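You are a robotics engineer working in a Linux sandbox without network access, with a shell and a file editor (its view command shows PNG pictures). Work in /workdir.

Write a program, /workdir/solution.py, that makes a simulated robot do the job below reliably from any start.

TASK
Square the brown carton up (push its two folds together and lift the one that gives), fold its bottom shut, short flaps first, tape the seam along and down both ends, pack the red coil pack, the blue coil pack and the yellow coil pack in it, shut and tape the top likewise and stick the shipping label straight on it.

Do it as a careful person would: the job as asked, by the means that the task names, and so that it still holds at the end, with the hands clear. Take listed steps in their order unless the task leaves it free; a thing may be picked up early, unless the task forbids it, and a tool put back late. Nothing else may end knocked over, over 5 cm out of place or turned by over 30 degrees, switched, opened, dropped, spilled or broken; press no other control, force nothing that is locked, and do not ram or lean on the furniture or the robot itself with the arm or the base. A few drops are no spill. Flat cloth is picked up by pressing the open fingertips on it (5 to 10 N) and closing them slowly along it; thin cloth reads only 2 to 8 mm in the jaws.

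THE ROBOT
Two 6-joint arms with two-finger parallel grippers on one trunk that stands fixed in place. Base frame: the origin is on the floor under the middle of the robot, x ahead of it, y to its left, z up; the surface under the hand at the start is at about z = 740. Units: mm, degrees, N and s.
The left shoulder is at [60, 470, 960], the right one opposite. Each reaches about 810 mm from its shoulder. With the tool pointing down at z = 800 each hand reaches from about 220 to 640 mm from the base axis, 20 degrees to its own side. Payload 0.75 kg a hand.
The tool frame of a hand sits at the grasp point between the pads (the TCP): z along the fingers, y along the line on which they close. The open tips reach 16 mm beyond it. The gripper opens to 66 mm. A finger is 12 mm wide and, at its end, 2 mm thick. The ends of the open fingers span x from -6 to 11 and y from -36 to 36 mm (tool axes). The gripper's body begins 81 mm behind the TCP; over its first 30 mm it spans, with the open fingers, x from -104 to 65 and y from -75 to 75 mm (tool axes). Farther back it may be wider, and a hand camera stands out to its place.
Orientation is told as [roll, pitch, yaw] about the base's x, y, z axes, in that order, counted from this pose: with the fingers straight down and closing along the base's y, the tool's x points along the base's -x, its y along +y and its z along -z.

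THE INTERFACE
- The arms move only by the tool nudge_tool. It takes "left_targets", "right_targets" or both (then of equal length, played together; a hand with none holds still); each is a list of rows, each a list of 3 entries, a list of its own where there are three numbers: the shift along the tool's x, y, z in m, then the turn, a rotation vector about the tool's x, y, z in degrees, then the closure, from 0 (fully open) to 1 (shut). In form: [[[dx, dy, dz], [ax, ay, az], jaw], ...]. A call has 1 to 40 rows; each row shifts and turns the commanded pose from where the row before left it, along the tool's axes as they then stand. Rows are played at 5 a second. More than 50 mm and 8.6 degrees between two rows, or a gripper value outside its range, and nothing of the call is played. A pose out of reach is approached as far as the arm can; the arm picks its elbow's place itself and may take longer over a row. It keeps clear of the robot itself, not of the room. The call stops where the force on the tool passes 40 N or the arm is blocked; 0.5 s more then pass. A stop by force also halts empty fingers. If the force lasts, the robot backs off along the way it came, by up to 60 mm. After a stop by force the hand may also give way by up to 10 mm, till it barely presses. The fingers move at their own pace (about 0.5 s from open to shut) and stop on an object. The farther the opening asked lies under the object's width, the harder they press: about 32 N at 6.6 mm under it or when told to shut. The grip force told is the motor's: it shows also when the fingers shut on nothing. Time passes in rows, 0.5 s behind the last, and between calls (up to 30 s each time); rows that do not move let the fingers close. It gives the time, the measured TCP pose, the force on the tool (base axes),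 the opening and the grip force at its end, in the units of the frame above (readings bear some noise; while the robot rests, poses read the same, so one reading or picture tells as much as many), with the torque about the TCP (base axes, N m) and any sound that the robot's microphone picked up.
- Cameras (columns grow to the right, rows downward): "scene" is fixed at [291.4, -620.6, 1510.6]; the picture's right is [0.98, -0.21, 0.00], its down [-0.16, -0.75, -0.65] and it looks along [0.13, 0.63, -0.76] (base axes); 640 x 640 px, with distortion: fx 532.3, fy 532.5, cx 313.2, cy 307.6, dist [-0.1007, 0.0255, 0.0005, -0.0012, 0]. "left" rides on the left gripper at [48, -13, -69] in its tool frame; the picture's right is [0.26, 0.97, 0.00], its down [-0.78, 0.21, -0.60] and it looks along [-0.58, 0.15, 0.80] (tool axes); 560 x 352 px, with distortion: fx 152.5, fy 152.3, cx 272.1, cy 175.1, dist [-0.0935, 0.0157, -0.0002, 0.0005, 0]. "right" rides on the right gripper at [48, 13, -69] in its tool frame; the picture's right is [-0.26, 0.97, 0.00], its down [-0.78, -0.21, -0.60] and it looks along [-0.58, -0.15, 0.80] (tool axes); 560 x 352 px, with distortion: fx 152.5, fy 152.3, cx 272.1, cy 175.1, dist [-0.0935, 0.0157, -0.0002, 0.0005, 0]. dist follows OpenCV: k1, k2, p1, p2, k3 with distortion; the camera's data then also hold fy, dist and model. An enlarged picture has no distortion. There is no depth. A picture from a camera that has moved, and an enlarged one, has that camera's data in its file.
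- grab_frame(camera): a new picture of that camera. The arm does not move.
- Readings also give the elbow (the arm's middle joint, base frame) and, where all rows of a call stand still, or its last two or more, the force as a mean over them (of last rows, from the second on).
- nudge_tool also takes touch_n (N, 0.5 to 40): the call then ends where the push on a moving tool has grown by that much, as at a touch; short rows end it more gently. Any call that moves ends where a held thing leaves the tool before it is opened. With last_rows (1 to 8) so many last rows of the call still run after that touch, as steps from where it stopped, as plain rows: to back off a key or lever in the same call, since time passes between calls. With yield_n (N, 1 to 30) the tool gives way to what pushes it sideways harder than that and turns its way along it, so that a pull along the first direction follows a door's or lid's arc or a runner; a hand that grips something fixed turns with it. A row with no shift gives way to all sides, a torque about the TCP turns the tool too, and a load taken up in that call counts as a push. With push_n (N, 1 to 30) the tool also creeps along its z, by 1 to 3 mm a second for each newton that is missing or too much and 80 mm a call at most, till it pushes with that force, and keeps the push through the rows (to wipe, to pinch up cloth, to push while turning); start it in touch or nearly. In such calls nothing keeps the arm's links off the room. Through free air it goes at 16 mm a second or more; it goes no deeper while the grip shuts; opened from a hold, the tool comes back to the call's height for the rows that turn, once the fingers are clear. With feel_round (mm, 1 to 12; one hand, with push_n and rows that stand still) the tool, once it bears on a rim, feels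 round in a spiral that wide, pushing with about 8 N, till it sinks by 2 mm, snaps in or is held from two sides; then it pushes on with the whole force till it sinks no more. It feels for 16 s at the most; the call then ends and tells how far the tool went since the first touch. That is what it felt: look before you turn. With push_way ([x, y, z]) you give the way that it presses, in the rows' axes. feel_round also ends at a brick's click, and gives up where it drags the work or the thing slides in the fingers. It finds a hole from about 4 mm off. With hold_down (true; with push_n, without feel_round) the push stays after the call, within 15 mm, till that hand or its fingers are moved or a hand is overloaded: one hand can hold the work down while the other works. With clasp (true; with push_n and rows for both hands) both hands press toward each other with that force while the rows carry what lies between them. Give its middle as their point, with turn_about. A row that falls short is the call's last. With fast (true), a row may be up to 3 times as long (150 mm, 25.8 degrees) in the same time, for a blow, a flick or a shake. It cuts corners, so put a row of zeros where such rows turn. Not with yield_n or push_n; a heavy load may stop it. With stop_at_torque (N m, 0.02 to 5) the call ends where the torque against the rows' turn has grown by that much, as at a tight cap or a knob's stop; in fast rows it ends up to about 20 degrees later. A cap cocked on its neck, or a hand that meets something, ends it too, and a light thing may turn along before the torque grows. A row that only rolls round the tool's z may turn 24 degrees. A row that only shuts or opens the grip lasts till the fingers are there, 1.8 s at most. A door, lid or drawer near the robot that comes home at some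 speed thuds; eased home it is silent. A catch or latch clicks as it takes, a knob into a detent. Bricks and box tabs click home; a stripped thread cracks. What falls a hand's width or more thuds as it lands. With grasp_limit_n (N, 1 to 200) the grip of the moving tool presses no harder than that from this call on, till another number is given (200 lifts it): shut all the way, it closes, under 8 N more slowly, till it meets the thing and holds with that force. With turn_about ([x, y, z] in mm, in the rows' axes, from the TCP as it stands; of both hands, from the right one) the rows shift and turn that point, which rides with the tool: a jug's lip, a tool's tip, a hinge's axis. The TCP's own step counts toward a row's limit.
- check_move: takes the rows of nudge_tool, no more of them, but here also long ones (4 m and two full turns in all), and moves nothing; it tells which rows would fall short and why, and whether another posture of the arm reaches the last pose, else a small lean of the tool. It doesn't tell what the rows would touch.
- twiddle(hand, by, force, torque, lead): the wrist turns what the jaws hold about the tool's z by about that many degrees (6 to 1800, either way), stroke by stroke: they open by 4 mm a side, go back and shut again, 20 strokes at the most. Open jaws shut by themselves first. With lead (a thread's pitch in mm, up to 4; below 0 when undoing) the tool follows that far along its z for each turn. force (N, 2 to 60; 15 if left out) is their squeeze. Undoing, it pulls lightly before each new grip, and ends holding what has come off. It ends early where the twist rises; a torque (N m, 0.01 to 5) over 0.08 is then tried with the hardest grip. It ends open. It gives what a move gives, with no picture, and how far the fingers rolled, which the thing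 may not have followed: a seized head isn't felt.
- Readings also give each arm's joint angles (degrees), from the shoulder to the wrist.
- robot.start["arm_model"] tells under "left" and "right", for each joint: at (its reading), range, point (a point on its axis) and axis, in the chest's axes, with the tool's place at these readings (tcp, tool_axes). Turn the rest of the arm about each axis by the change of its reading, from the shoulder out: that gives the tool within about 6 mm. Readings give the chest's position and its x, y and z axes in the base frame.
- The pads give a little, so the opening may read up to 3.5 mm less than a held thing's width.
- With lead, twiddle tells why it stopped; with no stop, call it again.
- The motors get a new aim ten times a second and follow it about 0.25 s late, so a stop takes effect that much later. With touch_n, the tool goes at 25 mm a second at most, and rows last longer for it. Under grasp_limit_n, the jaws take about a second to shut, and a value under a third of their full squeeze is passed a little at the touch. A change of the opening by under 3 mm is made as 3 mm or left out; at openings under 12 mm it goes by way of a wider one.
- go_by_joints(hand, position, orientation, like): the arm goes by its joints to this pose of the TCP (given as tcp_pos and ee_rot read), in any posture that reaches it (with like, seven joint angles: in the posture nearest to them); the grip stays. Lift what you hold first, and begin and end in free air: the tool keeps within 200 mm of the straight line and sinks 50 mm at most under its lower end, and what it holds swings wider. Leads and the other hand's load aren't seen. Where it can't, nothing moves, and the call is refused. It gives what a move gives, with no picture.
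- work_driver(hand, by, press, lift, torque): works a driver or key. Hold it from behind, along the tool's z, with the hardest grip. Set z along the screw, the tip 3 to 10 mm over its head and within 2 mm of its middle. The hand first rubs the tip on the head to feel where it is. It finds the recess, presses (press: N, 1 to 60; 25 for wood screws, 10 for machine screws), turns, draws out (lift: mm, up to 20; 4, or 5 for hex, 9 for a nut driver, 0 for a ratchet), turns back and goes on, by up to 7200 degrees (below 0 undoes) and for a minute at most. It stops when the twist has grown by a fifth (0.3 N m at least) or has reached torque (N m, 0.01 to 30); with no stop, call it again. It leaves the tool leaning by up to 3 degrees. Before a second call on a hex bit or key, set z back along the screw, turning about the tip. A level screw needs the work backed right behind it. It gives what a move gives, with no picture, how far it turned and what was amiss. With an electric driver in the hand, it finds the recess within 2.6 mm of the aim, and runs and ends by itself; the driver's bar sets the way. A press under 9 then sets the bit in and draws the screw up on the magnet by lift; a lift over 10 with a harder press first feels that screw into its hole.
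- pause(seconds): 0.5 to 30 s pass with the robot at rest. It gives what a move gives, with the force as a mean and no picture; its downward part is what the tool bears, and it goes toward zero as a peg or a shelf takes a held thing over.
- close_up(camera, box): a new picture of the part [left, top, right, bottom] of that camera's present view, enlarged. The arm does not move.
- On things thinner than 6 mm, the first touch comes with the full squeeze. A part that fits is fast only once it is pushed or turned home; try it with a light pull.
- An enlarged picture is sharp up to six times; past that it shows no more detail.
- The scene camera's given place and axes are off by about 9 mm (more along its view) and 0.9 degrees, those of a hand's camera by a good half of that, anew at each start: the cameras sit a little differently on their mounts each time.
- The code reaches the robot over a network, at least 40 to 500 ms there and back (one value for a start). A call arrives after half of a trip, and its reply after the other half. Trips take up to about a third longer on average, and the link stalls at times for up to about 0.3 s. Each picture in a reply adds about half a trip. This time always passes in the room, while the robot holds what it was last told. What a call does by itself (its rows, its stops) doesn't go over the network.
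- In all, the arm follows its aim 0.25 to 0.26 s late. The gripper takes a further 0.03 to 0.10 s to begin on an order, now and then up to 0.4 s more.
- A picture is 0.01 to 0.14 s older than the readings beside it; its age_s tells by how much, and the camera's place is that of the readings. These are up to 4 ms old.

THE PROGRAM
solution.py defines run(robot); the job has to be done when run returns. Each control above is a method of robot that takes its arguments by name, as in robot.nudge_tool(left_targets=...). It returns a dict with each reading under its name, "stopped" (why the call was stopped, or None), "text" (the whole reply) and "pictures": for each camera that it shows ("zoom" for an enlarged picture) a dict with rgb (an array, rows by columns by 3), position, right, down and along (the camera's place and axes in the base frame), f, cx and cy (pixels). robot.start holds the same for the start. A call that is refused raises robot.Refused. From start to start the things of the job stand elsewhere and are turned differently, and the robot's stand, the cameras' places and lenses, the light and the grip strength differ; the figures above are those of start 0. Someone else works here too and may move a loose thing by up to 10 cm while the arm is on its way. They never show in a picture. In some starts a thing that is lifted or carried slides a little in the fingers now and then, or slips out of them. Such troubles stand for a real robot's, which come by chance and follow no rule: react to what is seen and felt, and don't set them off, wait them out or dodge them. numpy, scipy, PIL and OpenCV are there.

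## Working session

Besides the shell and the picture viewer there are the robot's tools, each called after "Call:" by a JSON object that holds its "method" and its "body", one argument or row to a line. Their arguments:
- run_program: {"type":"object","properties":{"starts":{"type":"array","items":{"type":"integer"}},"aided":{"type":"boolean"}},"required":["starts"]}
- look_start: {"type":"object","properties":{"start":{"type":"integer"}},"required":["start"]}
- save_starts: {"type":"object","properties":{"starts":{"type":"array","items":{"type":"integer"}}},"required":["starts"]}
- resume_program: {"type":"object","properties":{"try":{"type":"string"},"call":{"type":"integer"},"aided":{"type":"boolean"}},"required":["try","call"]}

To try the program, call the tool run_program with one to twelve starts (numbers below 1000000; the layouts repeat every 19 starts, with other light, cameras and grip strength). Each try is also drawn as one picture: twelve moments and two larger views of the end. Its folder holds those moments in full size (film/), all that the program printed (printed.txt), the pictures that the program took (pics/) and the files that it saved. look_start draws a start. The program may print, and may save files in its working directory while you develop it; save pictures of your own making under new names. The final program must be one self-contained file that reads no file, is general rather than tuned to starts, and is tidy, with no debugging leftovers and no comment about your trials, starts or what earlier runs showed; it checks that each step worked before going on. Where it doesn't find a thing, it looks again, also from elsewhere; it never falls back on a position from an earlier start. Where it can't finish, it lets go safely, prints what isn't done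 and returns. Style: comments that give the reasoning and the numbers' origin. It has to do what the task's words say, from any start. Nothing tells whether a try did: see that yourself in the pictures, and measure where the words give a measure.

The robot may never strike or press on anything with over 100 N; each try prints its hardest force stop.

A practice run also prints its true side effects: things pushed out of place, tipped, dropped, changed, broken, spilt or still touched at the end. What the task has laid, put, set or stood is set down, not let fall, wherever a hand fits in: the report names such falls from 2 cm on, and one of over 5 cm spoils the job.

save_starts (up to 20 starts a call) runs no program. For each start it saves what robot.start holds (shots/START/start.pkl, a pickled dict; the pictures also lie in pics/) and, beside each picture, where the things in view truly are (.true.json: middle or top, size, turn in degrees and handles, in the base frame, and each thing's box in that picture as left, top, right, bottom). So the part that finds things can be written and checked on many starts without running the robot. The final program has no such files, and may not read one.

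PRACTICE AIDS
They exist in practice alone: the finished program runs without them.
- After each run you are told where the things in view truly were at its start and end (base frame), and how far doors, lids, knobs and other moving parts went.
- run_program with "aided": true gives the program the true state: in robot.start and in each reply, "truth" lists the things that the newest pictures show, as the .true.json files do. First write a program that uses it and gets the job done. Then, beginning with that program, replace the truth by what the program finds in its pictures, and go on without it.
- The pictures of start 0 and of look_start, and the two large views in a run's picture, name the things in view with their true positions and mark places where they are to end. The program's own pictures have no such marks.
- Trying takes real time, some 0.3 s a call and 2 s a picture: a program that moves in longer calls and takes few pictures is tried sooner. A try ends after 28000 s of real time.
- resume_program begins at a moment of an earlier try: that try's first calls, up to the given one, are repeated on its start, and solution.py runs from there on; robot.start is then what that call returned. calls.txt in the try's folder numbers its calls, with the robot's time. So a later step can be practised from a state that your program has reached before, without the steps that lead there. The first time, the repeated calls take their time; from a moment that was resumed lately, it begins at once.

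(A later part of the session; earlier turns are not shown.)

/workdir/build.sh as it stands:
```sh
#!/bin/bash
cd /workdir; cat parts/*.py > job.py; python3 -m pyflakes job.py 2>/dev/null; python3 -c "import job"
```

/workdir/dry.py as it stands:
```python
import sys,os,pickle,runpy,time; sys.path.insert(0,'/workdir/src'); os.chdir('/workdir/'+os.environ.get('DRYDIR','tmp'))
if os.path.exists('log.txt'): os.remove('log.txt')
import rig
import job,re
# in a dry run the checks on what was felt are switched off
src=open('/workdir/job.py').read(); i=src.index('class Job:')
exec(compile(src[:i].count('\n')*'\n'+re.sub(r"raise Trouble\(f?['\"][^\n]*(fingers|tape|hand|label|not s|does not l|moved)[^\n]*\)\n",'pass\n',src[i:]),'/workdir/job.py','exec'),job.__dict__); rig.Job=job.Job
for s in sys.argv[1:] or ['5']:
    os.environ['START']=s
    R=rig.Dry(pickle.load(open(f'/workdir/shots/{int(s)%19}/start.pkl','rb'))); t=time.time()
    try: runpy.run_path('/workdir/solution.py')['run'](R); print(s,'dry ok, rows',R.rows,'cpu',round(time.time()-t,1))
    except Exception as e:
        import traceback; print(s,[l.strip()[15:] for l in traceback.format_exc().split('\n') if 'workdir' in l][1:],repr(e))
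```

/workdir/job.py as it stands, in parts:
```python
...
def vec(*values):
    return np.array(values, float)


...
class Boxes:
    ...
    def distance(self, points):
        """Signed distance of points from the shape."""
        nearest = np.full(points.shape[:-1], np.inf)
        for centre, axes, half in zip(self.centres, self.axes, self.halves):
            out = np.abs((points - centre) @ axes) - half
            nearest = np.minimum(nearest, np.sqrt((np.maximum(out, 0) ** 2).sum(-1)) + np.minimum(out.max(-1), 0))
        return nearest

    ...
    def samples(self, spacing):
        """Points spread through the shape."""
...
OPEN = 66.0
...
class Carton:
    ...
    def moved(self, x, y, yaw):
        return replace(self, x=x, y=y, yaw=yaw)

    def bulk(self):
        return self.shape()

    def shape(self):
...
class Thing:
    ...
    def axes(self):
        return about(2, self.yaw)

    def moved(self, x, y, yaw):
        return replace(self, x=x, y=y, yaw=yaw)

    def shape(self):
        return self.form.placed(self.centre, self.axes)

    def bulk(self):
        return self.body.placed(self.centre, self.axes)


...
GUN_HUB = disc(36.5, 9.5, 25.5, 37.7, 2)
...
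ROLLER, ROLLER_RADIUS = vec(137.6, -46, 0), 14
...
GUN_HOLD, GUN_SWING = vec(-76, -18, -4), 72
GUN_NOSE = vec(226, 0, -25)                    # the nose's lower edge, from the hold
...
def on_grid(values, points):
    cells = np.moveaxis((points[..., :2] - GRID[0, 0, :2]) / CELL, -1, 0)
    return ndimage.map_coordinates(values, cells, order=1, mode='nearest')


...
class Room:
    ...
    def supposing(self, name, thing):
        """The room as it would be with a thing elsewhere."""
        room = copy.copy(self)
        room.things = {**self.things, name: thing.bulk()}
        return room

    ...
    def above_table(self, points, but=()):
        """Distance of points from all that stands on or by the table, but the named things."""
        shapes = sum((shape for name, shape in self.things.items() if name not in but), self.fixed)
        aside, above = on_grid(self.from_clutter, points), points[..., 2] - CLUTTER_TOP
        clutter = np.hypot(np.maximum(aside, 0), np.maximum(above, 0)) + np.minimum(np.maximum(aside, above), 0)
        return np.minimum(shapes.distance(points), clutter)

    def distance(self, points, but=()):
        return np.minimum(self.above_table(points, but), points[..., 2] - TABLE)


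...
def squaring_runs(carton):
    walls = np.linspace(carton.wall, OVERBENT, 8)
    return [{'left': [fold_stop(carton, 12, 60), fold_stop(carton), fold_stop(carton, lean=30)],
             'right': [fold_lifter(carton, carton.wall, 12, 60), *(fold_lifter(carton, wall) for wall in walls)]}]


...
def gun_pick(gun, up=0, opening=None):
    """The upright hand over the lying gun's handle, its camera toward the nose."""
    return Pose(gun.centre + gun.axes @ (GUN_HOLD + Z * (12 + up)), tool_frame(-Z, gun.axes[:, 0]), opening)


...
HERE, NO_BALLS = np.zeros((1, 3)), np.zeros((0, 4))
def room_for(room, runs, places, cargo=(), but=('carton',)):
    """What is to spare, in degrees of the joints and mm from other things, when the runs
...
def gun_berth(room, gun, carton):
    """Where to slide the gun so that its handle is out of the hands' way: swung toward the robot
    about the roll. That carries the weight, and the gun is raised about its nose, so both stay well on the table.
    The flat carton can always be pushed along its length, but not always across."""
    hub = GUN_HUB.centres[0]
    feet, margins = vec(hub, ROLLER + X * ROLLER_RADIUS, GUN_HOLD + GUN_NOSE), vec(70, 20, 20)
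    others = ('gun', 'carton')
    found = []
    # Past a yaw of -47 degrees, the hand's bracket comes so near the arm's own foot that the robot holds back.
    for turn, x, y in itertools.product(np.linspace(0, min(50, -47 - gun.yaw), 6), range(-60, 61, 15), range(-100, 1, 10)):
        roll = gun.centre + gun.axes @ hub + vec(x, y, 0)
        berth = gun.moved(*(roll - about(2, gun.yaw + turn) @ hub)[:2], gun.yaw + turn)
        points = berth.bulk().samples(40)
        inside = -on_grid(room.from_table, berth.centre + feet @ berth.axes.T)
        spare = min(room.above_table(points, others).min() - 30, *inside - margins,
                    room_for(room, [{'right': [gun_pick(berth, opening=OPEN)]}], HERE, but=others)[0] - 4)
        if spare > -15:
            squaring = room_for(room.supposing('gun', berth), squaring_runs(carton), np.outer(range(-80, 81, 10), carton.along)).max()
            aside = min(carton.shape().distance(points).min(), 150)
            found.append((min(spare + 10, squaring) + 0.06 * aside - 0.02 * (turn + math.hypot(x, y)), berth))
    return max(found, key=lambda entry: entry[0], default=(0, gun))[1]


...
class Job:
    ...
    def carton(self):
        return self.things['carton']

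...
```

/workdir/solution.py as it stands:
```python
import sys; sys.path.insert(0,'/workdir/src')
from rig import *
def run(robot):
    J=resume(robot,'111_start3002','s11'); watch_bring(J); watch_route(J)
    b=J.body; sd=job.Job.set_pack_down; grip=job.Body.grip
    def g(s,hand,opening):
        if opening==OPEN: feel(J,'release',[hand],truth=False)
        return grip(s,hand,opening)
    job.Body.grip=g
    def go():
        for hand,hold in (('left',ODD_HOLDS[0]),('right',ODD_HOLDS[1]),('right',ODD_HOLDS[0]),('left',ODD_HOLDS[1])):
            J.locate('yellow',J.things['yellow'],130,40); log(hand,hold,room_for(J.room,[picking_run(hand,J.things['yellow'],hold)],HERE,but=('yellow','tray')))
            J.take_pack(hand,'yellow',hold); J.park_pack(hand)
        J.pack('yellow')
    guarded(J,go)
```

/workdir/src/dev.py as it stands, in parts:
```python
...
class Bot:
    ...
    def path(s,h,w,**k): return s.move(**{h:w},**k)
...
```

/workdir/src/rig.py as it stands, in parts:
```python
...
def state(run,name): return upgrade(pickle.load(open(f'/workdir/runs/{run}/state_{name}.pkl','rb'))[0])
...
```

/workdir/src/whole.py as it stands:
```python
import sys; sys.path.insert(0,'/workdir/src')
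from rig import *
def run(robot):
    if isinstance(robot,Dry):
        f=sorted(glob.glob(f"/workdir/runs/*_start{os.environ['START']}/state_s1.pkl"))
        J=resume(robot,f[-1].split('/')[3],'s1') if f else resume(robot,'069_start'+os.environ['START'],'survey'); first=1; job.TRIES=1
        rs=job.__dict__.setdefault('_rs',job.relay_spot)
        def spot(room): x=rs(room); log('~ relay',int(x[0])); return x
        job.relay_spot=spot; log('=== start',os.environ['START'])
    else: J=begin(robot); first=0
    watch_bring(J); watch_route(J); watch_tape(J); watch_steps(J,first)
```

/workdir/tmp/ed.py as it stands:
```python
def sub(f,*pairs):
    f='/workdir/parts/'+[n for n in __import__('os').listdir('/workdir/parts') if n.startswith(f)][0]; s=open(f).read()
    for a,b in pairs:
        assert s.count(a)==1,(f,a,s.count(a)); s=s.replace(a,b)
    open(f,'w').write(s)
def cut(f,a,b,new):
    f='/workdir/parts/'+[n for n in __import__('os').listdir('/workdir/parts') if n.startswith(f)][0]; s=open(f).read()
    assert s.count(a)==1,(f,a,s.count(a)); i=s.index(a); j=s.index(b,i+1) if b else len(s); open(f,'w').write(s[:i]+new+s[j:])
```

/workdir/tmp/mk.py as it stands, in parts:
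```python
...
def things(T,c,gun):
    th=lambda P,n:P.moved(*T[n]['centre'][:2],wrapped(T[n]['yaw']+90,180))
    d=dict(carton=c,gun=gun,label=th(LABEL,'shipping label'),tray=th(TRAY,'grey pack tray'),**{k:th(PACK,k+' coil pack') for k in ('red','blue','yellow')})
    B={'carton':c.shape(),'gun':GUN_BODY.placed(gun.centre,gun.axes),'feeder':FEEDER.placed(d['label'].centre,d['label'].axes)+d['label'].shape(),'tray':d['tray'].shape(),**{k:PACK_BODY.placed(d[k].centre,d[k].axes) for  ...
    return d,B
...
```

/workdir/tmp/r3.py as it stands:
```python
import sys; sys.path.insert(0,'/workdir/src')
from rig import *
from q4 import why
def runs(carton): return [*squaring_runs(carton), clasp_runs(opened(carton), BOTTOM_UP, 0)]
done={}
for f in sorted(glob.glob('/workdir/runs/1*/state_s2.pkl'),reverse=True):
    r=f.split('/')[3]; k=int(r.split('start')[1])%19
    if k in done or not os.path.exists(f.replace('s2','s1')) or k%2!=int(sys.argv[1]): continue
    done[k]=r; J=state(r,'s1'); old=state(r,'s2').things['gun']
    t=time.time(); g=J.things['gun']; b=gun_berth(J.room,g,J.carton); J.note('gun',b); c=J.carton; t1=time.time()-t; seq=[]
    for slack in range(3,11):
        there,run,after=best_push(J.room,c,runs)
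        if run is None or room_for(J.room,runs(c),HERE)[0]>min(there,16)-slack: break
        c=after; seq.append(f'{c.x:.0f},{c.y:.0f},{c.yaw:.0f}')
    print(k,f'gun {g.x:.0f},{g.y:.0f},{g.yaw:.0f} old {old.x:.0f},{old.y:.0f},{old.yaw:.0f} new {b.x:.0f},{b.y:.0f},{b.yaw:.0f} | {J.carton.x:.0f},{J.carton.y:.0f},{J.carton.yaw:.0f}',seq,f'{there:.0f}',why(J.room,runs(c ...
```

Call:
{"method": "resume_program", "body": {
  "try": "111_start3002",
  "call": 446,
  "aided": true
}}

```text
start 3002: the program ran to its end; ended at 1302 s after 104 calls; force stops 0; side effects: none; picture: runs/114_start3002/film.png
truly, at the start (base frame, mm): brown carton middle [365.0, -100.0, 742.0], turned -88.0 degrees; red coil pack middle [360.0, 329.0, 766.0], turned -102.0 degrees; brown carton inside top [320.0, -102.0, 819.0], turned -88.0 degrees; blue coil pack middle [339.0, 244.0, 766.0], turned -105.0 degrees; yellow coil pack middle [318.0, 158.0, 766.0], turned -102.0 degrees; shipping label middle [567.0, -227.0, 815.0], turned -78.0 degrees; brown carton left wall middle [363.0, -65.0, 749.0], turned to 2.0 degrees (shut 90.0, open 0.0); brown carton left bottom flap middle [279.0, -68.0, 749.0], turned to 0.0 degrees (shut 90.0, open 0.0); brown carton front bottom flap middle [276.0, -103.0, 742.0], turned to 0.0 degrees (shut 90.0, open 0.0); brown carton back wall middle [370.0, -249.0, 751.0], turned to 178.0 degrees (shut 90.0, open 0.0); brown carton back bottom flap middle [282.0, -253.0, 751.0], turned to 0.0 degrees (shut 90.0, open 0.0); grey pack tray middle [339.0, 244.0, 747.0], turned -104.0 degrees; brown carton left top flap middle [448.0, -61.0, 749.0], turned to 0.0 degrees (shut 90.0, open 0.0); brown carton front top flap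 middle [454.0, -96.0, 742.0], turned to 0.0 degrees (shut 90.0, open 0.0); brown carton right wall middle [372.0, -285.0, 744.0], turned to 2.0 degrees (shut 90.0, open 0.0); brown carton right bottom flap middle [287.0, -288.0, 744.0], turned to -0.0 degrees (shut 90.0, open 0.0)
truly, at the end (base frame, mm): brown carton middle [478.0, -131.0, 792.0], turned -91.0 degrees; red coil pack middle [411.0, -129.0, 765.0], turned -89.0 degrees; brown carton inside top [402.0, -130.0, 748.0], turned -91.0 degrees; blue coil pack middle [413.0, -197.0, 769.0], turned -92.0 degrees; yellow coil pack middle [415.0, -61.0, 769.0], turned -88.0 degrees; shipping label middle [567.0, -227.0, 815.0], turned -78.0 degrees; brown carton left top flap middle [403.0, -19.0, 877.0], turned to 0.4 degrees (shut 90.0, open 0.0); brown carton right top flap middle [401.0, -242.0, 877.0], turned to -0.0 degrees (shut 90.0, open 0.0); brown carton back top flap middle [325.0, -129.0, 881.0], turned to 1.0 degrees (shut 90.0, open 0.0); brown carton left wall middle [403.0, -18.0, 792.0], turned to 89.9 degrees (shut 90.0, open 0.0); brown carton front top flap middle [479.0, -131.0, 881.0], turned to -0.8 degrees (shut 90.0, open 0.0); brown carton right wall middle [400.0, -242.0, 792.0], turned to 89.9 degrees (shut 90.0, open 0.0); grey pack tray middle [339.0, 244.0, 747.0], turned -104.0 degrees; brown carton left bottom flap middle [402.0, -56.0, 745.0], turned to 89.7 degrees (shut 90.0, open 0.0); brown carton back wall middle [325.0, -129.0, 792.0], turned to 90.1 degrees (shut 90.0, open 0.0); brown carton right bottom flap middle [401.0, -204.0, 745.0], turned to 89.7 degrees (shut 90.0, open 0.0)
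truly, parts that move: brown carton left wall turns from 90 (shut) to 0 (open) degrees: 2 at the start, 2 to 89.9 on the way, 89.9 at the end; brown carton left bottom flap turns from 90 (shut) to 0 (open) degrees: 0 at the start, 0 to 89.8 on the way, 89.7 at the end; brown carton front bottom flap turns from 90 (shut) to 0 (open) degrees: 0 at the start, 0 to 90.1 on the way, 90 at the end; brown carton back wall turns from 90 (shut) to 0 (open) degrees: 178 at the start, 90.1 to 178 on the way, 90.1 at the end; brown carton back bottom flap turns from 90 (shut) to 0 (open) degrees: 0 at the start, 0 to 90 on the way, 90 at the end; brown carton left top flap turns from 90 (shut) to 0 (open) degrees: 0 at the start, 0 to 0.4 on the way, 0.4 at the end; brown carton front top flap turns from 90 (shut) to 0 (open) degrees: 0 at the start, -0.8 to 0.1 on the way, -0.8 at the end; brown carton right wall turns from 90 (shut) to 0 (open) degrees: 2 at the start, 2 to 89.9 on the way, 89.9 at the end
```

```bash
cd /workdir && cut -c1-170 runs/114_start3002/log.txt
```

```text
[449] find yellow coil pack 130 (323,162,-10) [-0.6  4.2  1.8]
left [30.  7.  5.] [22.]
[454] find yellow coil pack 8 (322,159,-12) [-2.2  1.4  0.2]
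[458] hold yellow [30.  5.  2.]
[460] hold yellow [30.  5.  2.]
[463] release l F[-1  0  8] off[-1 -1  7] w53.5 
[468] find yellow coil pack 130 (289,49,16) [-2.1 -0.4  1.3]
right [ 0.  7. 28.] [-0.4]
[473] find yellow coil pack 8 (287,48,15) [-4.4 -1.5  0.2]
[477] hold yellow [-1.  8. 26.]
[479] hold yellow [-0.  9. 28.]
[482] release r F[0 3 2] off[3 4 5] w53.5 
[487] find yellow coil pack 130 (291,52,12) [-3.8  0.6 -2.7]
right [30.  7.  5.] [-0.7]
[492] find yellow coil pack 8 (290,49,15) [-4.2 -1.9  0.1]
[496] hold yellow [27.  8.  6.]
[498] hold yellow [27.  8.  6.]
[499] force [ 5. 32.] ['park_pack2236', 'approach1144']
[501] release r F[2 6 5] off[3 4 4] w53.5 
[506] find yellow coil pack 130 (287,54,13) [-2.2  0.7 -1.6]
left [ 0.  7. 28.] [3.]
[511] find yellow coil pack 8 (286,52,15) [-3.2 -1.4  0.2]
[515] hold yellow [-2.  8. 26.]
[517] hold yellow [-2.  8. 26.]
[520] release l F[ 0 -1  4] off[1 0 5] w53.5 
[525] find yellow coil pack 130 (289,49,15) [-1.9 -1.3 -1. ]
~ pack  11
[530] find yellow coil pack 8 (290,49,15) [-0.5 -0.8 -0.5]
[534] hold yellow [34.  7. 28.]
[540] hold yellow [34.  7. 27.]
[542] release r F[-3 -4  9] off[ 7  2 11] w53.5 
[550] seen (407.1,-130.3) -90.8 w90 f[3 0 2 1] 0.93 d [-0. -0.] true [ 406.7 -130.1  792. ] -90.9 lb90 rb90 lt0 rt0 bt1 Ft-1 lw90
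```

```bash
cd /workdir && cat dryall.sh; python3 - <<'E'
import glob
d={}
for f in sorted(glob.glob('/workdir/runs/1*/state_s1.pkl'),reverse=True):
    s=int(f.split('/')[3].split('start')[1]); d.setdefault(s%19,s)
print(*[d[k] for k in sorted(d)]); open('/workdir/tmp/starts','w').write(' '.join(str(d[k]) for k in sorted(d)))
E
(./dryall.sh $(cat tmp/starts) > tmp/dry.out 2>&1); cut -c1-330 tmp/dry.out
```

```text
#!/bin/bash
# dryall.sh STARTS : dry runs of the whole job, two at a time
cd /workdir; ./build.sh; cp src/whole.py solution.py
printf "%s\n" "$@" | timeout 3000 xargs -P2 -I{} sh -c 'mkdir -p tmp/dry{}; DRYDIR=tmp/dry{} OMP_NUM_THREADS=1 OPENBLAS_NUM_THREADS=1 python3 dry.py {} | cut -c1-300 > tmp/dry{}/out.txt'
for s in "$@"; do echo "$((s%19)) $(cat tmp/dry$s/out.txt | sed 's/dry ok, //' | tr '\n' ' ') $(grep -v "^## check\|tape \[\|recover\|GAVE\|===" tmp/dry$s/log.txt | sed 's/^~ //;s/  / /' | uniq | cut -c1-200 | paste -sd'|' | cut -c1-420)"; done
3002 2015 2016 3005 3006 3007 3008 2021 1015 3011 3012 1018 3014 3015 2028 2029 3018 3019 3020
Still running in the background as job /tmp/bash_jobs.1000/3d81e79bc78f (pid 18885).
```

```bash
cd /workdir && sed 's/|relay [0-9-]*//g; s/rows[^|]*s //' tmp/dry.out | cut -c1-260
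```

```text
0 3002 rows 4678 cpu 71.8  tapi 360,-190,-35 11|<lam 340,-170,-85 22|pack 11|pack 11|pack 11|fold 11|tapi 380,-230,-45 5|labe 350,-60,-80 22|labe 22
1 2015 rows 4842 cpu 76.8  tapi 390,-200,-40 7|<lam 370,-160,-80 22|pack 15|pack 15|pack 15|fold 430,-100,-90 18|fold 18|tapi 410,-190,-40 16|labe 360,-60,-80 21|labe 21
2 2016 rows 4695 cpu 70.8  tapi 370,-190,-35 9|<lam 370,-200,-80 18|pack 8|pack 8|pack 8|fold 390,-110,-95 20|fold 20|tapi 380,-220,-45 12|labe 360,-160,-80 22|labe 22
3 3005 rows 4894 cpu 76.4  tapi 370,-190,-35 9|<lam 360,-180,-80 20|pack 12|pack 12|pack 12|fold 420,-100,-90 18|fold 18|tapi 410,-170,-35 12|labe 400,-140,-80 22|labe 22
4 3006 rows 4696 cpu 72.0  tapi 350,-190,-35 11|<lam 330,-140,-90 22|pack 10|pack 10|pack 10|fold 15|tapi 400,-110,-30 -3|labe 390,-70,-80 22|labe 22
5 3007 rows 4621 cpu 80.5  tapi 370,-190,-35 9|<lam 360,-170,-80 21|pack 13|pack 13|pack 13|fold 430,-100,-90 18|fold 18|tapi 400,-150,-35 8|labe 390,-120,-80 22|labe 22
6 3008 rows 4665 cpu 65.3  tapi 400,-200,-40 3|<lam 400,-200,-80 16|pack 16|pack 16|pack 16|fold 430,-100,-90 18|fold 18|tapi 430,-190,-40 13|labe 13
7 2021 rows 4789 cpu 77.9  tapi 370,-190,-35 9|<lam 370,-190,-80 19|pack 16|pack 16|pack 16|fold 430,-100,-90 18|fold 18|tapi 400,-190,-40 14|labe 380,-140,-80 22|labe 22
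8 1015 rows 4831 cpu 69.8  tapi 390,-200,-40 7|<lam 360,-160,-80 22|pack 17|pack 17|pack 17|fold 11|tapi 400,-200,-40 16|labe 380,-90,-80 22|labe 22
9 3011 rows 4743 cpu 78.2  tapi 360,-190,-35 11|<lam 340,-170,-85 22|pack 14|pack 14|pack 14|fold 430,-100,-90 18|fold 18|tapi 400,-140,-35 6|labe 400,-60,-90 22|labe 22
10 3012 rows 4709 cpu 80.7  tapi 360,-190,-35 11|<lam 340,-170,-85 22|pack 15|pack 15|pack 15|fold 10|tapi 360,-240,-50 1|labe 420,-10,-90 20|labe 20
11 1018 rows 4702 cpu 82.2  tapi 360,-190,-35 11|<lam 340,-170,-85 22|pack 14|pack 14|pack 14|fold 410,-90,-95 20|fold 20|tapi 400,-120,-30 0|labe 400,-100,-80 22|labe 22
12 3014 rows 4762 cpu 80.3  tapi 370,-180,-35 6|<lam 370,-180,-80 20|pack 16|pack 16|pack 16|fold 430,-100,-90 18|fold 18|tapi 400,-190,-40 14|labe 390,-170,-80 22|labe 22
13 3015 rows 4851 cpu 79.3  tapi 360,-190,-35 11|<lam 340,-170,-85 22|pack 14|pack 14|pack 14|fold 430,-100,-90 18|fold 18|tapi 410,-130,-35 1|labe 400,-100,-80 22|labe 22
14 2028 rows 4665 cpu 65.1  tapi 400,-200,-40 3|<lam 400,-200,-80 13|pack 12|pack 12|pack 12|fold 410,-160,-90 11|fold 11|tapi 430,-190,-40 13|labe 18
15 2029 rows 4756 cpu 90.3  tapi 360,-190,-35 11|<lam 340,-170,-85 22|pack 14|pack 14|pack 14|fold 430,-100,-90 18|fold 18|tapi 380,-230,-45 8|labe 350,-90,-80 22|labe 22
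16 3018 rows 4732 cpu 84.9  tapi 360,-190,-35 11|<lam 330,-150,-85 22|pack 17|pack 17|pack 17|fold 18|tapi 380,-210,-45 8|labe 350,-40,-80 22|labe 22
17 3019 rows 4695 cpu 83.5  tapi 360,-190,-35 11|<lam 340,-170,-85 22|pack 13|pack 13|pack 13|fold 13|tapi 380,-230,-45 8|labe 350,-90,-80 22|labe 22
18 3020 rows 4742 cpu 85.3  tapi 360,-190,-35 11|<lam 330,-150,-85 22|pack 18|pack 18|pack 18|fold 14|tapi 380,-200,-45 2|labe 350,-30,-80 22|labe 22
```

```bash
cd /workdir && grep -h "~ tapi" runs/110_start2018/log.txt runs/111_start3020/log.txt runs/111_start3012/log.txt runs/111_start3015/log.txt; cat > tmp/r6.py <<'E'
import sys; sys.path.insert(0,'/workdir/src')
from rig import *
from q4 import why
J=state('111_start3020','s1'); room=J.room; gun=J.things['gun']; carton=J.carton; hub=GUN_HUB.centres[0]
feet, margins = vec(hub, ROLLER + X * ROLLER_RADIUS, GUN_HOLD + GUN_NOSE), vec(70, 20, 20); others=('gun','carton')
for x,y,a in ((287,-491,-89),(342,-490,-51),(350,-510,-47),(340,-505,-55),(330,-500,-60)):
    b=gun.moved(x,y,a); pts=b.bulk().samples(40)
    print(x,y,a,round(room.above_table(pts,others).min()-30),round(on_grid(room.from_clutter,pts).min()),(-on_grid(room.from_table,b.centre+feet@b.axes.T)-margins).round(),room_for(room,[{'right':[gun_pick(b,opening=OPEN)]}],HERE,but=others).round()-4,room_for(room.supposing('gun', b), squaring_runs(carton), np.outer(range(-80, 81, 10), carton.along)).max().round(),round(carton.shape().distance(pts).min()))
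E
python3 tmp/r6.py
```

```text
~ tapi 345,-170,-30 10
~ tapi 380,-108,-31 0
~ tapi 361,-185,-35 11
~ tapi 375,-190,-43 5
~ tapi 355,-186,-35 11
~ tapi 340,-248,-52 1
~ tapi 361,-186,-35 11
~ tapi 388,-145,-36 3
287 -491 -89 23 162 [32. 12. 14.] [12.] 21.0 80
342 -490 -51 24 86 [93. 18. 37.] [15.] 9.0 118
350 -510 -47 26 77 [75.  3. 23.] [16.] 17.0 145
340 -505 -55 29 91 [76. -1. 17.] [15.] 15.0 127
330 -500 -60 28 103 [78.  1. 16.] [15.] 13.0 114
```

```bash
cd /workdir && python3 - <<'E'
import sys; sys.path.insert(0,'/workdir/tmp')
from ed import *
sub('70',("min(spare + 10, squaring) + 0.06 * aside","min(spare + 10, squaring, 16) + 0.1 * aside"))
E
./build.sh; export OMP_NUM_THREADS=1; (python3 tmp/r3.py 0 > tmp/o0 2>&1 & python3 tmp/r3.py 1 > tmp/o1 2>&1; wait); cat tmp/o0 tmp/o1 | sort -n | sed 's/ gun .* new / /; s/| .*\] \([0-9]* \[\)/\1/; s/, .[0-9]* [a-z].*//' | paste -sd';'; cp src/whole.py solution.py; cp -r parts tmp/parts_115
```

```text
0 329,-565,-54 18 ['18 rjoint p3 q4 w82';1 354,-553,-48 20 ['14 ljoint p1 q1 w46';2 340,-614,-47 18 ['13 l yellow p2 b3';3 351,-554,-54 19 ['18 ljoint p1 q1 w23';4 339,-551,-47 16 ['16 l yellow p2 b3';5 333,-621,-47 20 ['15 ljoint p1 q1 w31';6 417,-625,-62 20 ['20 ljoint p1 q1 w25';7 348,-606,-47 19 ['17 l yellow p2 b3';8 344,-529,-52 20 ['20 rjoint p8 q1 w40';9 328,-558,-49 22 ['13 rjoint p8 q1 w34';10 331,-558,-47 20 ['15 rjoint p8 q5 w32';11 344,-569,-47 19 ['19 rjoint p1 q5 w84';12 341,-604,-47 21 ['18 rjoint p3 q4 w82';13 320,-537,-57 21 ['14 l yellow p2 b3';14 454,-666,-47 17 ['13 l yellow p2 b21';15 343,-562,-47 21 ['15 l yellow p2 b3';16 357,-512,-47 20 ['17 rjoint p8 q1 w40';17 339,-564,-47 21 ['16 l yellow p2 b3';18 356,-507,-47 19 ['17 rjoint p8 q1 w40'
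```

Call:
{"method": "run_program", "body": {
  "starts": [4010,4011,4013,4014,4016,4017,4018,4019,4020,4023,4024,4027],
  "aided": true
}}

```text
start 4010: the program ran to its end; ended at 1766 s after 824 calls; force stops 0; side effects: none; picture: runs/115_start4010/film.png
truly, at the start (base frame, mm): brown carton middle [397.0, -78.0, 742.0], turned -102.0 degrees; red coil pack middle [388.0, 315.0, 766.0], turned -95.0 degrees; brown carton inside top [354.0, -69.0, 818.0], turned -102.0 degrees; blue coil pack middle [378.0, 228.0, 766.0], turned -98.0 degrees; yellow coil pack middle [367.0, 141.0, 766.0], turned -95.0 degrees; shipping label middle [640.0, -225.0, 815.0], turned -85.0 degrees; brown carton back bottom flap middle [279.0, -206.0, 751.0], turned to 0.0 degrees (shut 90.0, open 0.0); brown carton back wall middle [365.0, -225.0, 751.0], turned to 178.0 degrees (shut 90.0, open 0.0); brown carton front bottom flap middle [311.0, -59.0, 742.0], turned to 0.0 degrees (shut 90.0, open 0.0); brown carton left bottom flap middle [322.0, -26.0, 748.0], turned to 0.0 degrees (shut 90.0, open 0.0); brown carton left wall middle [405.0, -44.0, 748.0], turned to 2.0 degrees (shut 90.0, open 0.0); grey pack tray middle [378.0, 228.0, 747.0], turned -97.0 degrees; brown carton back top flap middle [452.0, -244.0, 751.0], turned to 0.0 degrees (shut 90.0, open 0.0); brown carton front top flap middle [484.0, -97.0, 742.0], turned to 0.0 degrees (shut 90.0, open 0.0); brown carton left top flap middle [488.0, -62.0, 748.0], turned to 0.0 degrees (shut 90.0, open 0.0)
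truly, at the end (base frame, mm): brown carton middle [438.0, -67.0, 792.0], turned -88.0 degrees; shipping label middle [325.0, -71.0, 845.0], turned 2.0 degrees; brown carton right top flap middle [364.0, -144.0, 839.0], turned to 89.8 degrees (shut 90.0, open 0.0); brown carton right wall middle [365.0, -182.0, 792.0], turned to 89.6 degrees (shut 90.0, open 0.0); grey pack tray middle [378.0, 228.0, 747.0], turned -97.0 degrees; brown carton front top flap middle [399.0, -68.0, 843.0], turned to 90.1 degrees (shut 90.0, open 0.0); brown carton back top flap middle [322.0, -72.0, 843.0], turned to 90.1 degrees (shut 90.0, open 0.0); blue work shirt middle [625.0, 338.0, 784.0], its own corners (two of the hem, then the upper outer ends) [[533.0, 330.0, 743.0], [636.0, 356.0, 742.0], [545.0, 214.0, 752.0], [558.0, 397.0, 741.0]], the middle of its top edge [734.0, 307.0, 745.0], 12% lying open; red tape gun middle [394.0, -507.0, 769.0], turned -97.0 degrees; brown carton left top flap middle [358.0, 4.0, 839.0], turned to 89.8 degrees (shut 90.0, open 0.0); brown carton left wall middle [356.0, 42.0, 792.0], turned to 89.6 degrees (shut 90.0, open 0.0); brown carton back wall middle [284.0, -73.0, 792.0], turned to 90.4 degrees (shut 90.0, open 0.0); label feeder middle [666.0, -223.0, 777.0], turned -85.0 degrees; grey work shirt middle [638.0, -571.0, 786.0], its own corners (two of the hem, then the upper outer ends) [[733.0, -612.0, 742.0], [704.0, -595.0, 741.0], [735.0, -531.0, 770.0], [733.0, -544.0, 744.0]], the middle of its top edge [580.0, -549.0, 820.0], 12% lying open
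truly, parts that move: brown carton back bottom flap turns from 90 (shut) to 0 (open) degrees: 0 at the start, -0.3 to 90.3 on the way, 90 at the end; brown carton back wall turns from 90 (shut) to 0 (open) degrees: 178 at the start, 45 to 178 on the way, 90.4 at the end; brown carton front bottom flap turns from 90 (shut) to 0 (open) degrees: 0 at the start, -1.3 to 90.4 on the way, 90 at the end; brown carton left bottom flap turns from 90 (shut) to 0 (open) degrees: 0 at the start, 0 to 126.3 on the way, 89.7 at the end; brown carton left wall turns from 90 (shut) to 0 (open) degrees: 2 at the start, 2 to 135 on the way, 89.6 at the end; brown carton back top flap turns from 90 (shut) to 0 (open) degrees: 0 at the start, -0.8 to 90.3 on the way, 90.1 at the end; brown carton front top flap turns from 90 (shut) to 0 (open) degrees: 0 at the start, -1.4 to 90.3 on the way, 90.1 at the end; brown carton left top flap turns from 90 (shut) to 0 (open) degrees: 0 at the start, 0 to 126.3 on the way, 89.8 at the end

start 4011: the program ran to its end; ended at 1698 s after 795 calls; force stops 0; side effects: none; picture: runs/115_start4011/film.png
truly, at the start (base frame, mm): red coil pack middle [437.0, 259.0, 766.0], turned -105.0 degrees; brown carton inside top [373.0, -143.0, 818.0], turned -84.0 degrees; blue coil pack middle [412.0, 174.0, 766.0], turned -107.0 degrees; yellow coil pack middle [387.0, 90.0, 766.0], turned -104.0 degrees; shipping label middle [619.0, -282.0, 815.0], turned -62.0 degrees; grey pack tray middle [412.0, 174.0, 747.0], turned -106.0 degrees; brown carton left bottom flap middle [329.0, -112.0, 748.0], turned to 0.0 degrees (shut 90.0, open 0.0); brown carton front bottom flap middle [329.0, -147.0, 742.0], turned to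 0.0 degrees (shut 90.0, open 0.0); brown carton left wall middle [414.0, -103.0, 748.0], turned to 2.0 degrees (shut 90.0, open 0.0); brown carton back bottom flap middle [344.0, -296.0, 751.0], turned to 0.0 degrees (shut 90.0, open 0.0); brown carton left top flap middle [498.0, -94.0, 748.0], turned to 0.0 degrees (shut 90.0, open 0.0); brown carton back wall middle [433.0, -287.0, 751.0], turned to 178.0 degrees (shut 90.0, open 0.0); brown carton right bottom flap middle [352.0, -331.0, 744.0], turned to -0.0 degrees (shut 90.0, open 0.0); brown carton front top flap middle [506.0, -129.0, 742.0], turned to 0.0 degrees (shut 90.0, open 0.0); brown carton right wall middle [436.0, -322.0, 744.0], turned to 2.0 degrees (shut 90.0, open 0.0); blue work shirt middle [626.0, 288.0, 784.0], its own corners (two of the hem, then the upper outer ends) [[533.0, 280.0, 743.0], [636.0, 305.0, 742.0], [545.0, 164.0, 752.0], [558.0, 347.0, 741.0]], the middle of its top edge [734.0, 256.0, 745.0], 12% lying open
truly, at the end (base frame, mm): brown carton middle [449.0, -139.0, 792.0], turned -79.0 degrees; shipping label middle [336.0, -159.0, 845.0], turned 11.0 degrees; brown carton right top flap middle [388.0, -226.0, 839.0], turned to 89.8 degrees (shut 90.0, open 0.0); brown carton right wall middle [395.0, -263.0, 792.0], turned to 89.7 degrees (shut 90.0, open 0.0); brown carton back top flap middle [336.0, -161.0, 843.0], turned to 90.1 degrees (shut 90.0, open 0.0); brown carton front top flap middle [412.0, -146.0, 843.0], turned to 90.1 degrees (shut 90.0, open 0.0); brown carton back wall middle [299.0, -168.0, 792.0], turned to 90.3 degrees (shut 90.0, open 0.0); brown carton left top flap middle [360.0, -81.0, 839.0], turned to 89.8 degrees (shut 90.0, open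 0.0); grey pack tray middle [412.0, 174.0, 747.0], turned -106.0 degrees; blue work shirt middle [626.0, 288.0, 784.0], its own corners (two of the hem, then the upper outer ends) [[533.0, 280.0, 743.0], [636.0, 305.0, 742.0], [545.0, 164.0, 752.0], [558.0, 347.0, 741.0]], the middle of its top edge [734.0, 256.0, 745.0], 12% lying open; label feeder middle [642.0, -270.0, 777.0], turned -62.0 degrees; brown carton left wall middle [353.0, -43.0, 792.0], turned to 89.7 degrees (shut 90.0, open 0.0); red tape gun middle [394.0, -582.0, 769.0], turned -97.0 degrees
truly, parts that move: brown carton left bottom flap turns from 90 (shut) to 0 (open) degrees: 0 at the start, 0 to 126.5 on the way, 89.7 at the end; brown carton front bottom flap turns from 90 (shut) to 0 (open) degrees: 0 at the start, -1.3 to 90.3 on the way, 90 at the end; brown carton left wall turns from 90 (shut) to 0 (open) degrees: 2 at the start, 2 to 135 on the way, 89.7 at the end; brown carton back bottom flap turns from 90 (shut) to 0 (open) degrees: 0 at the start, 0 to 90.3 on the way, 90 at the end; brown carton left top flap turns from 90 (shut) to 0 (open) degrees: 0 at the start, 0 to 126.2 on the way, 89.8 at the end; brown carton back wall turns from 90 (shut) to 0 (open) degrees: 178 at the start, 45 to 178 on the way, 90.3 at the end; brown carton right bottom flap turns from 90 (shut) to 0 (open) degrees: -0 at the start, -0 to 126.4 on the way, 89.7 at the end; brown carton front top flap turns from 90 (shut) to 0 (open) degrees: 0 at the start, -0.6 to 90.3 on the way, 90.1 at the end
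fold the bottom's short flaps: a short flap is not creased

start 4013: the program ran to its end; ended at 1739 s after 779 calls; force stops 0; side effects: none; picture: runs/115_start4013/film.png
truly, at the start (base frame, mm): red coil pack middle [311.0, 320.0, 766.0], turned -86.0 degrees; brown carton inside top [274.0, -75.0, 818.0], turned -90.0 degrees; blue coil pack middle [314.0, 232.0, 766.0], turned -89.0 degrees; yellow coil pack middle [317.0, 144.0, 766.0], turned -86.0 degrees; shipping label middle [533.0, -285.0, 815.0], turned -90.0 degrees; brown carton left wall middle [319.0, -40.0, 748.0], turned to 2.0 degrees (shut 90.0, open 0.0); brown carton left bottom flap middle [234.0, -40.0, 748.0], turned to 0.0 degrees (shut 90.0, open 0.0); brown carton front bottom flap middle [230.0, -75.0, 742.0], turned to 0.0 degrees (shut 90.0, open 0.0); brown carton left top flap middle [404.0, -40.0, 748.0], turned to 0.0 degrees (shut 90.0, open 0.0); brown carton front top flap middle [408.0, -75.0, 742.0], turned to 0.0 degrees (shut 90.0, open 0.0); brown carton back wall middle [319.0, -225.0, 751.0], turned to 178.0 degrees (shut 90.0, open 0.0); brown carton back bottom flap middle [230.0, -225.0, 751.0], turned to 0.0 degrees (shut 90.0, open 0.0); grey pack tray middle [314.0, 232.0, 747.0], turned -88.0 degrees; brown carton back top flap middle [408.0, -225.0, 751.0], turned to 0.0 degrees (shut 90.0, open 0.0); brown carton right wall middle [319.0, -260.0, 744.0], turned to 2.0 degrees (shut 90.0, open 0.0); brown carton right bottom flap middle [234.0, -260.0, 744.0], turned to -0.0 degrees (shut 90.0, open 0.0)
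truly, at the end (base frame, mm): brown carton middle [467.0, -54.0, 792.0], turned -79.0 degrees; shipping label middle [356.0, -75.0, 845.0], turned 11.0 degrees; brown carton right top flap middle [405.0, -141.0, 839.0], turned to 89.8 degrees (shut 90.0, open 0.0); blue work shirt middle [526.0, 338.0, 784.0], its own corners (two of the hem, then the upper outer ends) [[433.0, 330.0, 743.0], [536.0, 355.0, 742.0], [445.0, 214.0, 752.0], [458.0, 397.0, 741.0]], the middle of its top edge [634.0, 306.0, 745.0], 12% lying open; brown carton right wall middle [412.0, -178.0, 792.0], turned to 89.8 degrees (shut 90.0, open 0.0); label feeder middle [559.0, -285.0, 777.0], turned -90.0 degrees; brown carton back top flap middle [353.0, -76.0, 843.0], turned to 90.1 degrees (shut 90.0, open 0.0); grey pack tray middle [314.0, 232.0, 747.0], turned -88.0 degrees; brown carton front top flap middle [429.0, -61.0, 843.0], turned to 90.1 degrees (shut 90.0, open 0.0); red tape gun middle [299.0, -505.0, 769.0], turned -89.0 degrees; brown carton back wall middle [316.0, -83.0, 792.0], turned to 90.2 degrees (shut 90.0, open 0.0); brown carton left top flap middle [377.0, 4.0, 839.0], turned to 89.8 degrees (shut 90.0, open 0.0); brown carton left wall middle [370.0, 41.0, 792.0], turned to 89.8 degrees (shut 90.0, open 0.0); grey work shirt middle [538.0, -571.0, 786.0], its own corners (two of the hem, then the upper outer ends) [[633.0, -613.0, 742.0], [604.0, -595.0, 741.0], [635.0, -532.0, 771.0], [633.0, -544.0, 744.0]], the middle of its top edge [479.0, -549.0, 819.0], 12% lying open
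truly, parts that move: brown carton left wall turns from 90 (shut) to 0 (open) degrees: 2 at the start, 2 to 135 on the way, 89.8 at the end; brown carton left bottom flap turns from 90 (shut) to 0 (open) degrees: 0 at the start, 0 to 126.7 on the way, 89.7 at the end; brown carton front bottom flap turns from 90 (shut) to 0 (open) degrees: 0 at the start, -1.2 to 90.4 on the way, 90 at the end; brown carton left top flap turns from 90 (shut) to 0 (open) degrees: 0 at the start, 0 to 126.6 on the way, 89.8 at the end; brown carton front top flap turns from 90 (shut) to 0 (open) degrees: 0 at the start, -0.8 to 90.3 on the way, 90.1 at the end; brown carton back wall turns from 90 (shut) to 0 (open) degrees: 178 at the start, 45 to 178 on the way, 90.2 at the end; brown carton back bottom flap turns from 90 (shut) to 0 (open) degrees: 0 at the start, -0.6 to 90.3 on the way, 90 at the end; brown carton back top flap turns from 90 (shut) to 0 (open) degrees: 0 at the start, -0.9 to 90.4 on the way, 90.1 at the end
tape the top: the right arm cannot follow its path

start 4014: the program ran to its end; ended at 1922 s after 777 calls; force stops 0; side effects: none; picture: runs/115_start4014/film.png
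truly, at the start (base frame, mm): brown carton middle [412.0, -145.0, 742.0], turned -83.0 degrees; red coil pack middle [423.0, 302.0, 766.0], turned -88.0 degrees; brown carton inside top [368.0, -151.0, 819.0], turned -83.0 degrees; blue coil pack middle [425.0, 214.0, 766.0], turned -90.0 degrees; yellow coil pack middle [426.0, 126.0, 766.0], turned -87.0 degrees; shipping label middle [618.0, -308.0, 815.0], turned -84.0 degrees; brown carton front bottom flap middle [324.0, -156.0, 742.0], turned to 0.0 degrees (shut 90.0, open 0.0); brown carton left bottom flap middle [324.0, -121.0, 749.0], turned to 0.0 degrees (shut 90.0, open 0.0); brown carton back bottom flap middle [344.0, -305.0, 751.0], turned to 0.2 degrees (shut 90.0, open 0.0); brown carton left wall middle [408.0, -110.0, 749.0], turned to 2.0 degrees (shut 90.0, open 0.0); brown carton back wall middle [432.0, -293.0, 751.0], turned to 178.0 degrees (shut 90.0, open 0.0); brown carton right bottom flap middle [352.0, -339.0, 744.0], turned to -0.0 degrees (shut 90.0, open 0.0); brown carton right wall middle [436.0, -328.0, 744.0], turned to 2.0 degrees (shut 90.0, open 0.0); grey pack tray middle [425.0, 214.0, 747.0], turned -89.0 degrees; brown carton front top flap middle [501.0, -133.0, 742.0], turned to 0.0 degrees (shut 90.0, open 0.0); brown carton left top flap middle [492.0, -99.0, 749.0], turned to 0.0 degrees (shut 90.0, open 0.0)
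truly, at the end (base frame, mm): brown carton middle [475.0, -100.0, 792.0], turned -79.0 degrees; shipping label middle [363.0, -124.0, 845.0], turned 11.0 degrees; brown carton right top flap middle [413.0, -187.0, 839.0], turned to 89.8 degrees (shut 90.0, open 0.0); brown carton right wall middle [421.0, -224.0, 792.0], turned to 89.7 degrees (shut 90.0, open 0.0); brown carton back top flap middle [361.0, -122.0, 843.0], turned to 89.9 degrees (shut 90.0, open 0.0); brown carton front top flap middle [437.0, -107.0, 843.0], turned to 90.1 degrees (shut 90.0, open 0.0); grey pack tray middle [425.0, 214.0, 747.0], turned -89.0 degrees; brown carton back wall middle [324.0, -130.0, 792.0], turned to 90.3 degrees (shut 90.0, open 0.0); blue work shirt middle [626.0, 288.0, 784.0], its own corners (two of the hem, then the upper outer ends) [[533.0, 280.0, 743.0], [636.0, 305.0, 742.0], [545.0, 164.0, 752.0], [558.0, 347.0, 741.0]], the middle of its top edge [734.0, 256.0, 745.0], 12% lying open; brown carton left top flap middle [385.0, -42.0, 839.0], turned to 89.8 degrees (shut 90.0, open 0.0); label feeder middle [644.0, -305.0, 777.0], turned -84.0 degrees; red tape gun middle [349.0, -568.0, 769.0], turned -88.0 degrees; brown carton left wall middle [378.0, -5.0, 792.0], turned to 89.7 degrees (shut 90.0, open 0.0)
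truly, parts that move: brown carton front bottom flap turns from 90 (shut) to 0 (open) degrees: 0 at the start, -1.2 to 90.3 on the way, 90 at the end; brown carton left bottom flap turns from 90 (shut) to 0 (open) degrees: 0 at the start, 0 to 126.9 on the way, 89.7 at the end; brown carton back bottom flap turns from 90 (shut) to 0 (open) degrees: 0.2 at the start, 0.2 to 90.3 on the way, 89.9 at the end; brown carton left wall turns from 90 (shut) to 0 (open) degrees: 2 at the start, 2 to 135 on the way, 89.7 at the end; brown carton back wall turns from 90 (shut) to 0 (open) degrees: 178 at the start, 45 to 178 on the way, 90.3 at the end; brown carton right bottom flap turns from 90 (shut) to 0 (open) degrees: -0 at the start, -0 to 126.3 on the way, 89.7 at the end; brown carton right wall turns from 90 (shut) to 0 (open) degrees: 2 at the start, 2 to 135 on the way, 89.7 at the end; brown carton front top flap turns from 90 (shut) to 0 (open) degrees: 0 at the start, -1 to 90.3 on the way, 90.1 at the end

start 4016: the program ran to its end; ended at 1964 s after 819 calls; force stops 0; side effects: yellow coil pack was let fall 2 cm into its place; picture: runs/115_start4016/film.png
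truly, at the start (base frame, mm): red coil pack middle [399.0, 278.0, 766.0], turned -89.0 degrees; brown carton inside top [374.0, -125.0, 818.0], turned -90.0 degrees; blue coil pack middle [399.0, 190.0, 766.0], turned -91.0 degrees; yellow coil pack middle [399.0, 102.0, 766.0], turned -88.0 degrees; shipping label middle [633.0, -335.0, 815.0], turned -90.0 degrees; grey pack tray middle [399.0, 190.0, 747.0], turned -90.0 degrees; brown carton left bottom flap middle [334.0, -90.0, 748.0], turned to 0.0 degrees (shut 90.0, open 0.0); brown carton front bottom flap middle [330.0, -125.0, 742.0], turned to 0.0 degrees (shut 90.0, open 0.0); brown carton left wall middle [419.0, -90.0, 748.0], turned to 2.0 degrees (shut 90.0, open 0.0); brown carton back bottom flap middle [330.0, -275.0, 751.0], turned to 0.0 degrees (shut 90.0, open 0.0); brown carton back wall middle [419.0, -275.0, 751.0], turned to 178.0 degrees (shut 90.0, open 0.0); brown carton right bottom flap middle [334.0, -310.0, 744.0], turned to -0.0 degrees (shut 90.0, open 0.0); brown carton left top flap middle [504.0, -90.0, 748.0], turned to 0.0 degrees (shut 90.0, open 0.0); brown carton right wall middle [419.0, -310.0, 744.0], turned to 2.0 degrees (shut 90.0, open 0.0); brown carton front top flap middle [508.0, -125.0, 742.0], turned to 0.0 degrees (shut 90.0, open 0.0); brown carton back top flap middle [508.0, -275.0, 751.0], turned to 0.0 degrees (shut 90.0, open 0.0)
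truly, at the end (base frame, mm): brown carton middle [482.0, -126.0, 792.0], turned -79.0 degrees; shipping label middle [372.0, -148.0, 845.0], turned 12.0 degrees; brown carton right top flap middle [421.0, -213.0, 839.0], turned to 89.8 degrees (shut 90.0, open 0.0); brown carton right wall middle [428.0, -251.0, 792.0], turned to 89.6 degrees (shut 90.0, open 0.0); brown carton back top flap middle [369.0, -149.0, 843.0], turned to 90.1 degrees (shut 90.0, open 0.0); brown carton front top flap middle [445.0, -133.0, 843.0], turned to 90.1 degrees (shut 90.0, open 0.0); brown carton back wall middle [331.0, -156.0, 792.0], turned to 90.4 degrees (shut 90.0, open 0.0); brown carton left top flap middle [393.0, -69.0, 839.0], turned to 89.8 degrees (shut 90.0, open 0.0); grey pack tray middle [399.0, 190.0, 747.0], turned -90.0 degrees; blue work shirt middle [626.0, 288.0, 784.0], its own corners (two of the hem, then the upper outer ends) [[533.0, 280.0, 743.0], [636.0, 305.0, 742.0], [545.0, 164.0, 752.0], [558.0, 347.0, 741.0]], the middle of its top edge [734.0, 256.0, 745.0], 12% lying open; red tape gun middle [403.0, -553.0, 769.0], turned -90.0 degrees; label feeder middle [659.0, -335.0, 777.0], turned -90.0 degrees; brown carton left wall middle [385.0, -31.0, 792.0], turned to 89.6 degrees (shut 90.0, open 0.0)
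truly, parts that move: brown carton left bottom flap turns from 90 (shut) to 0 (open) degrees: 0 at the start, 0 to 126.4 on the way, 89.7 at the end; brown carton front bottom flap turns from 90 (shut) to 0 (open) degrees: 0 at the start, -1.3 to 90.3 on the way, 90 at the end; brown carton left wall turns from 90 (shut) to 0 (open) degrees: 2 at the start, 2 to 135 on the way, 89.6 at the end; brown carton back bottom flap turns from 90 (shut) to 0 (open) degrees: 0 at the start, 0 to 90.3 on the way, 90 at the end; brown carton back wall turns from 90 (shut) to 0 (open) degrees: 178 at the start, 45 to 178 on the way, 90.4 at the end; brown carton right bottom flap turns from 90 (shut) to 0 (open) degrees: -0 at the start, -0 to 126.2 on the way, 89.7 at the end; brown carton left top flap turns from 90 (shut) to 0 (open) degrees: 0 at the start, 0 to 126.3 on the way, 89.8 at the end; brown carton right wall turns from 90 (shut) to 0 (open) degrees: 2 at the start, 2 to 135 on the way, 89.6 at the end

start 4017: the program ran to its end; ended at 1870 s after 887 calls; force stops 0; side effects: none; picture: runs/115_start4017/film.png
truly, at the start (base frame, mm): brown carton middle [436.0, -61.0, 742.0], turned -108.0 degrees; red coil pack middle [438.0, 366.0, 766.0], turned -88.0 degrees; brown carton inside top [393.0, -47.0, 819.0], turned -108.0 degrees; blue coil pack middle [439.0, 278.0, 766.0], turned -90.0 degrees; yellow coil pack middle [439.0, 190.0, 766.0], turned -87.0 degrees; shipping label middle [621.0, -232.0, 815.0], turned -60.0 degrees; brown carton front bottom flap middle [351.0, -33.0, 742.0], turned to 0.0 degrees (shut 90.0, open 0.0); brown carton back bottom flap middle [305.0, -176.0, 751.0], turned to 0.0 degrees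 (shut 90.0, open 0.0); brown carton left bottom flap middle [366.0, -1.0, 749.0], turned to 0.0 degrees (shut 90.0, open 0.0); brown carton back wall middle [390.0, -203.0, 751.0], turned to 178.0 degrees (shut 90.0, open 0.0); grey pack tray middle [439.0, 278.0, 747.0], turned -89.0 degrees; brown carton left wall middle [446.0, -27.0, 749.0], turned to 2.0 degrees (shut 90.0, open 0.0); brown carton front top flap middle [520.0, -88.0, 742.0], turned to 0.0 degrees (shut 90.0, open 0.0); brown carton back top flap middle [474.0, -231.0, 751.0], turned to 0.0 degrees (shut 90.0, open 0.0); brown carton left top flap middle [527.0, -53.0, 749.0], turned to 0.0 degrees (shut 90.0, open 0.0); blue work shirt middle [626.0, 388.0, 784.0], its own corners (two of the hem, then the upper outer ends) [[533.0, 380.0, 743.0], [636.0, 405.0, 742.0], [545.0, 264.0, 752.0], [558.0, 447.0, 741.0]], the middle of its top edge [734.0, 356.0, 745.0], 12% lying open
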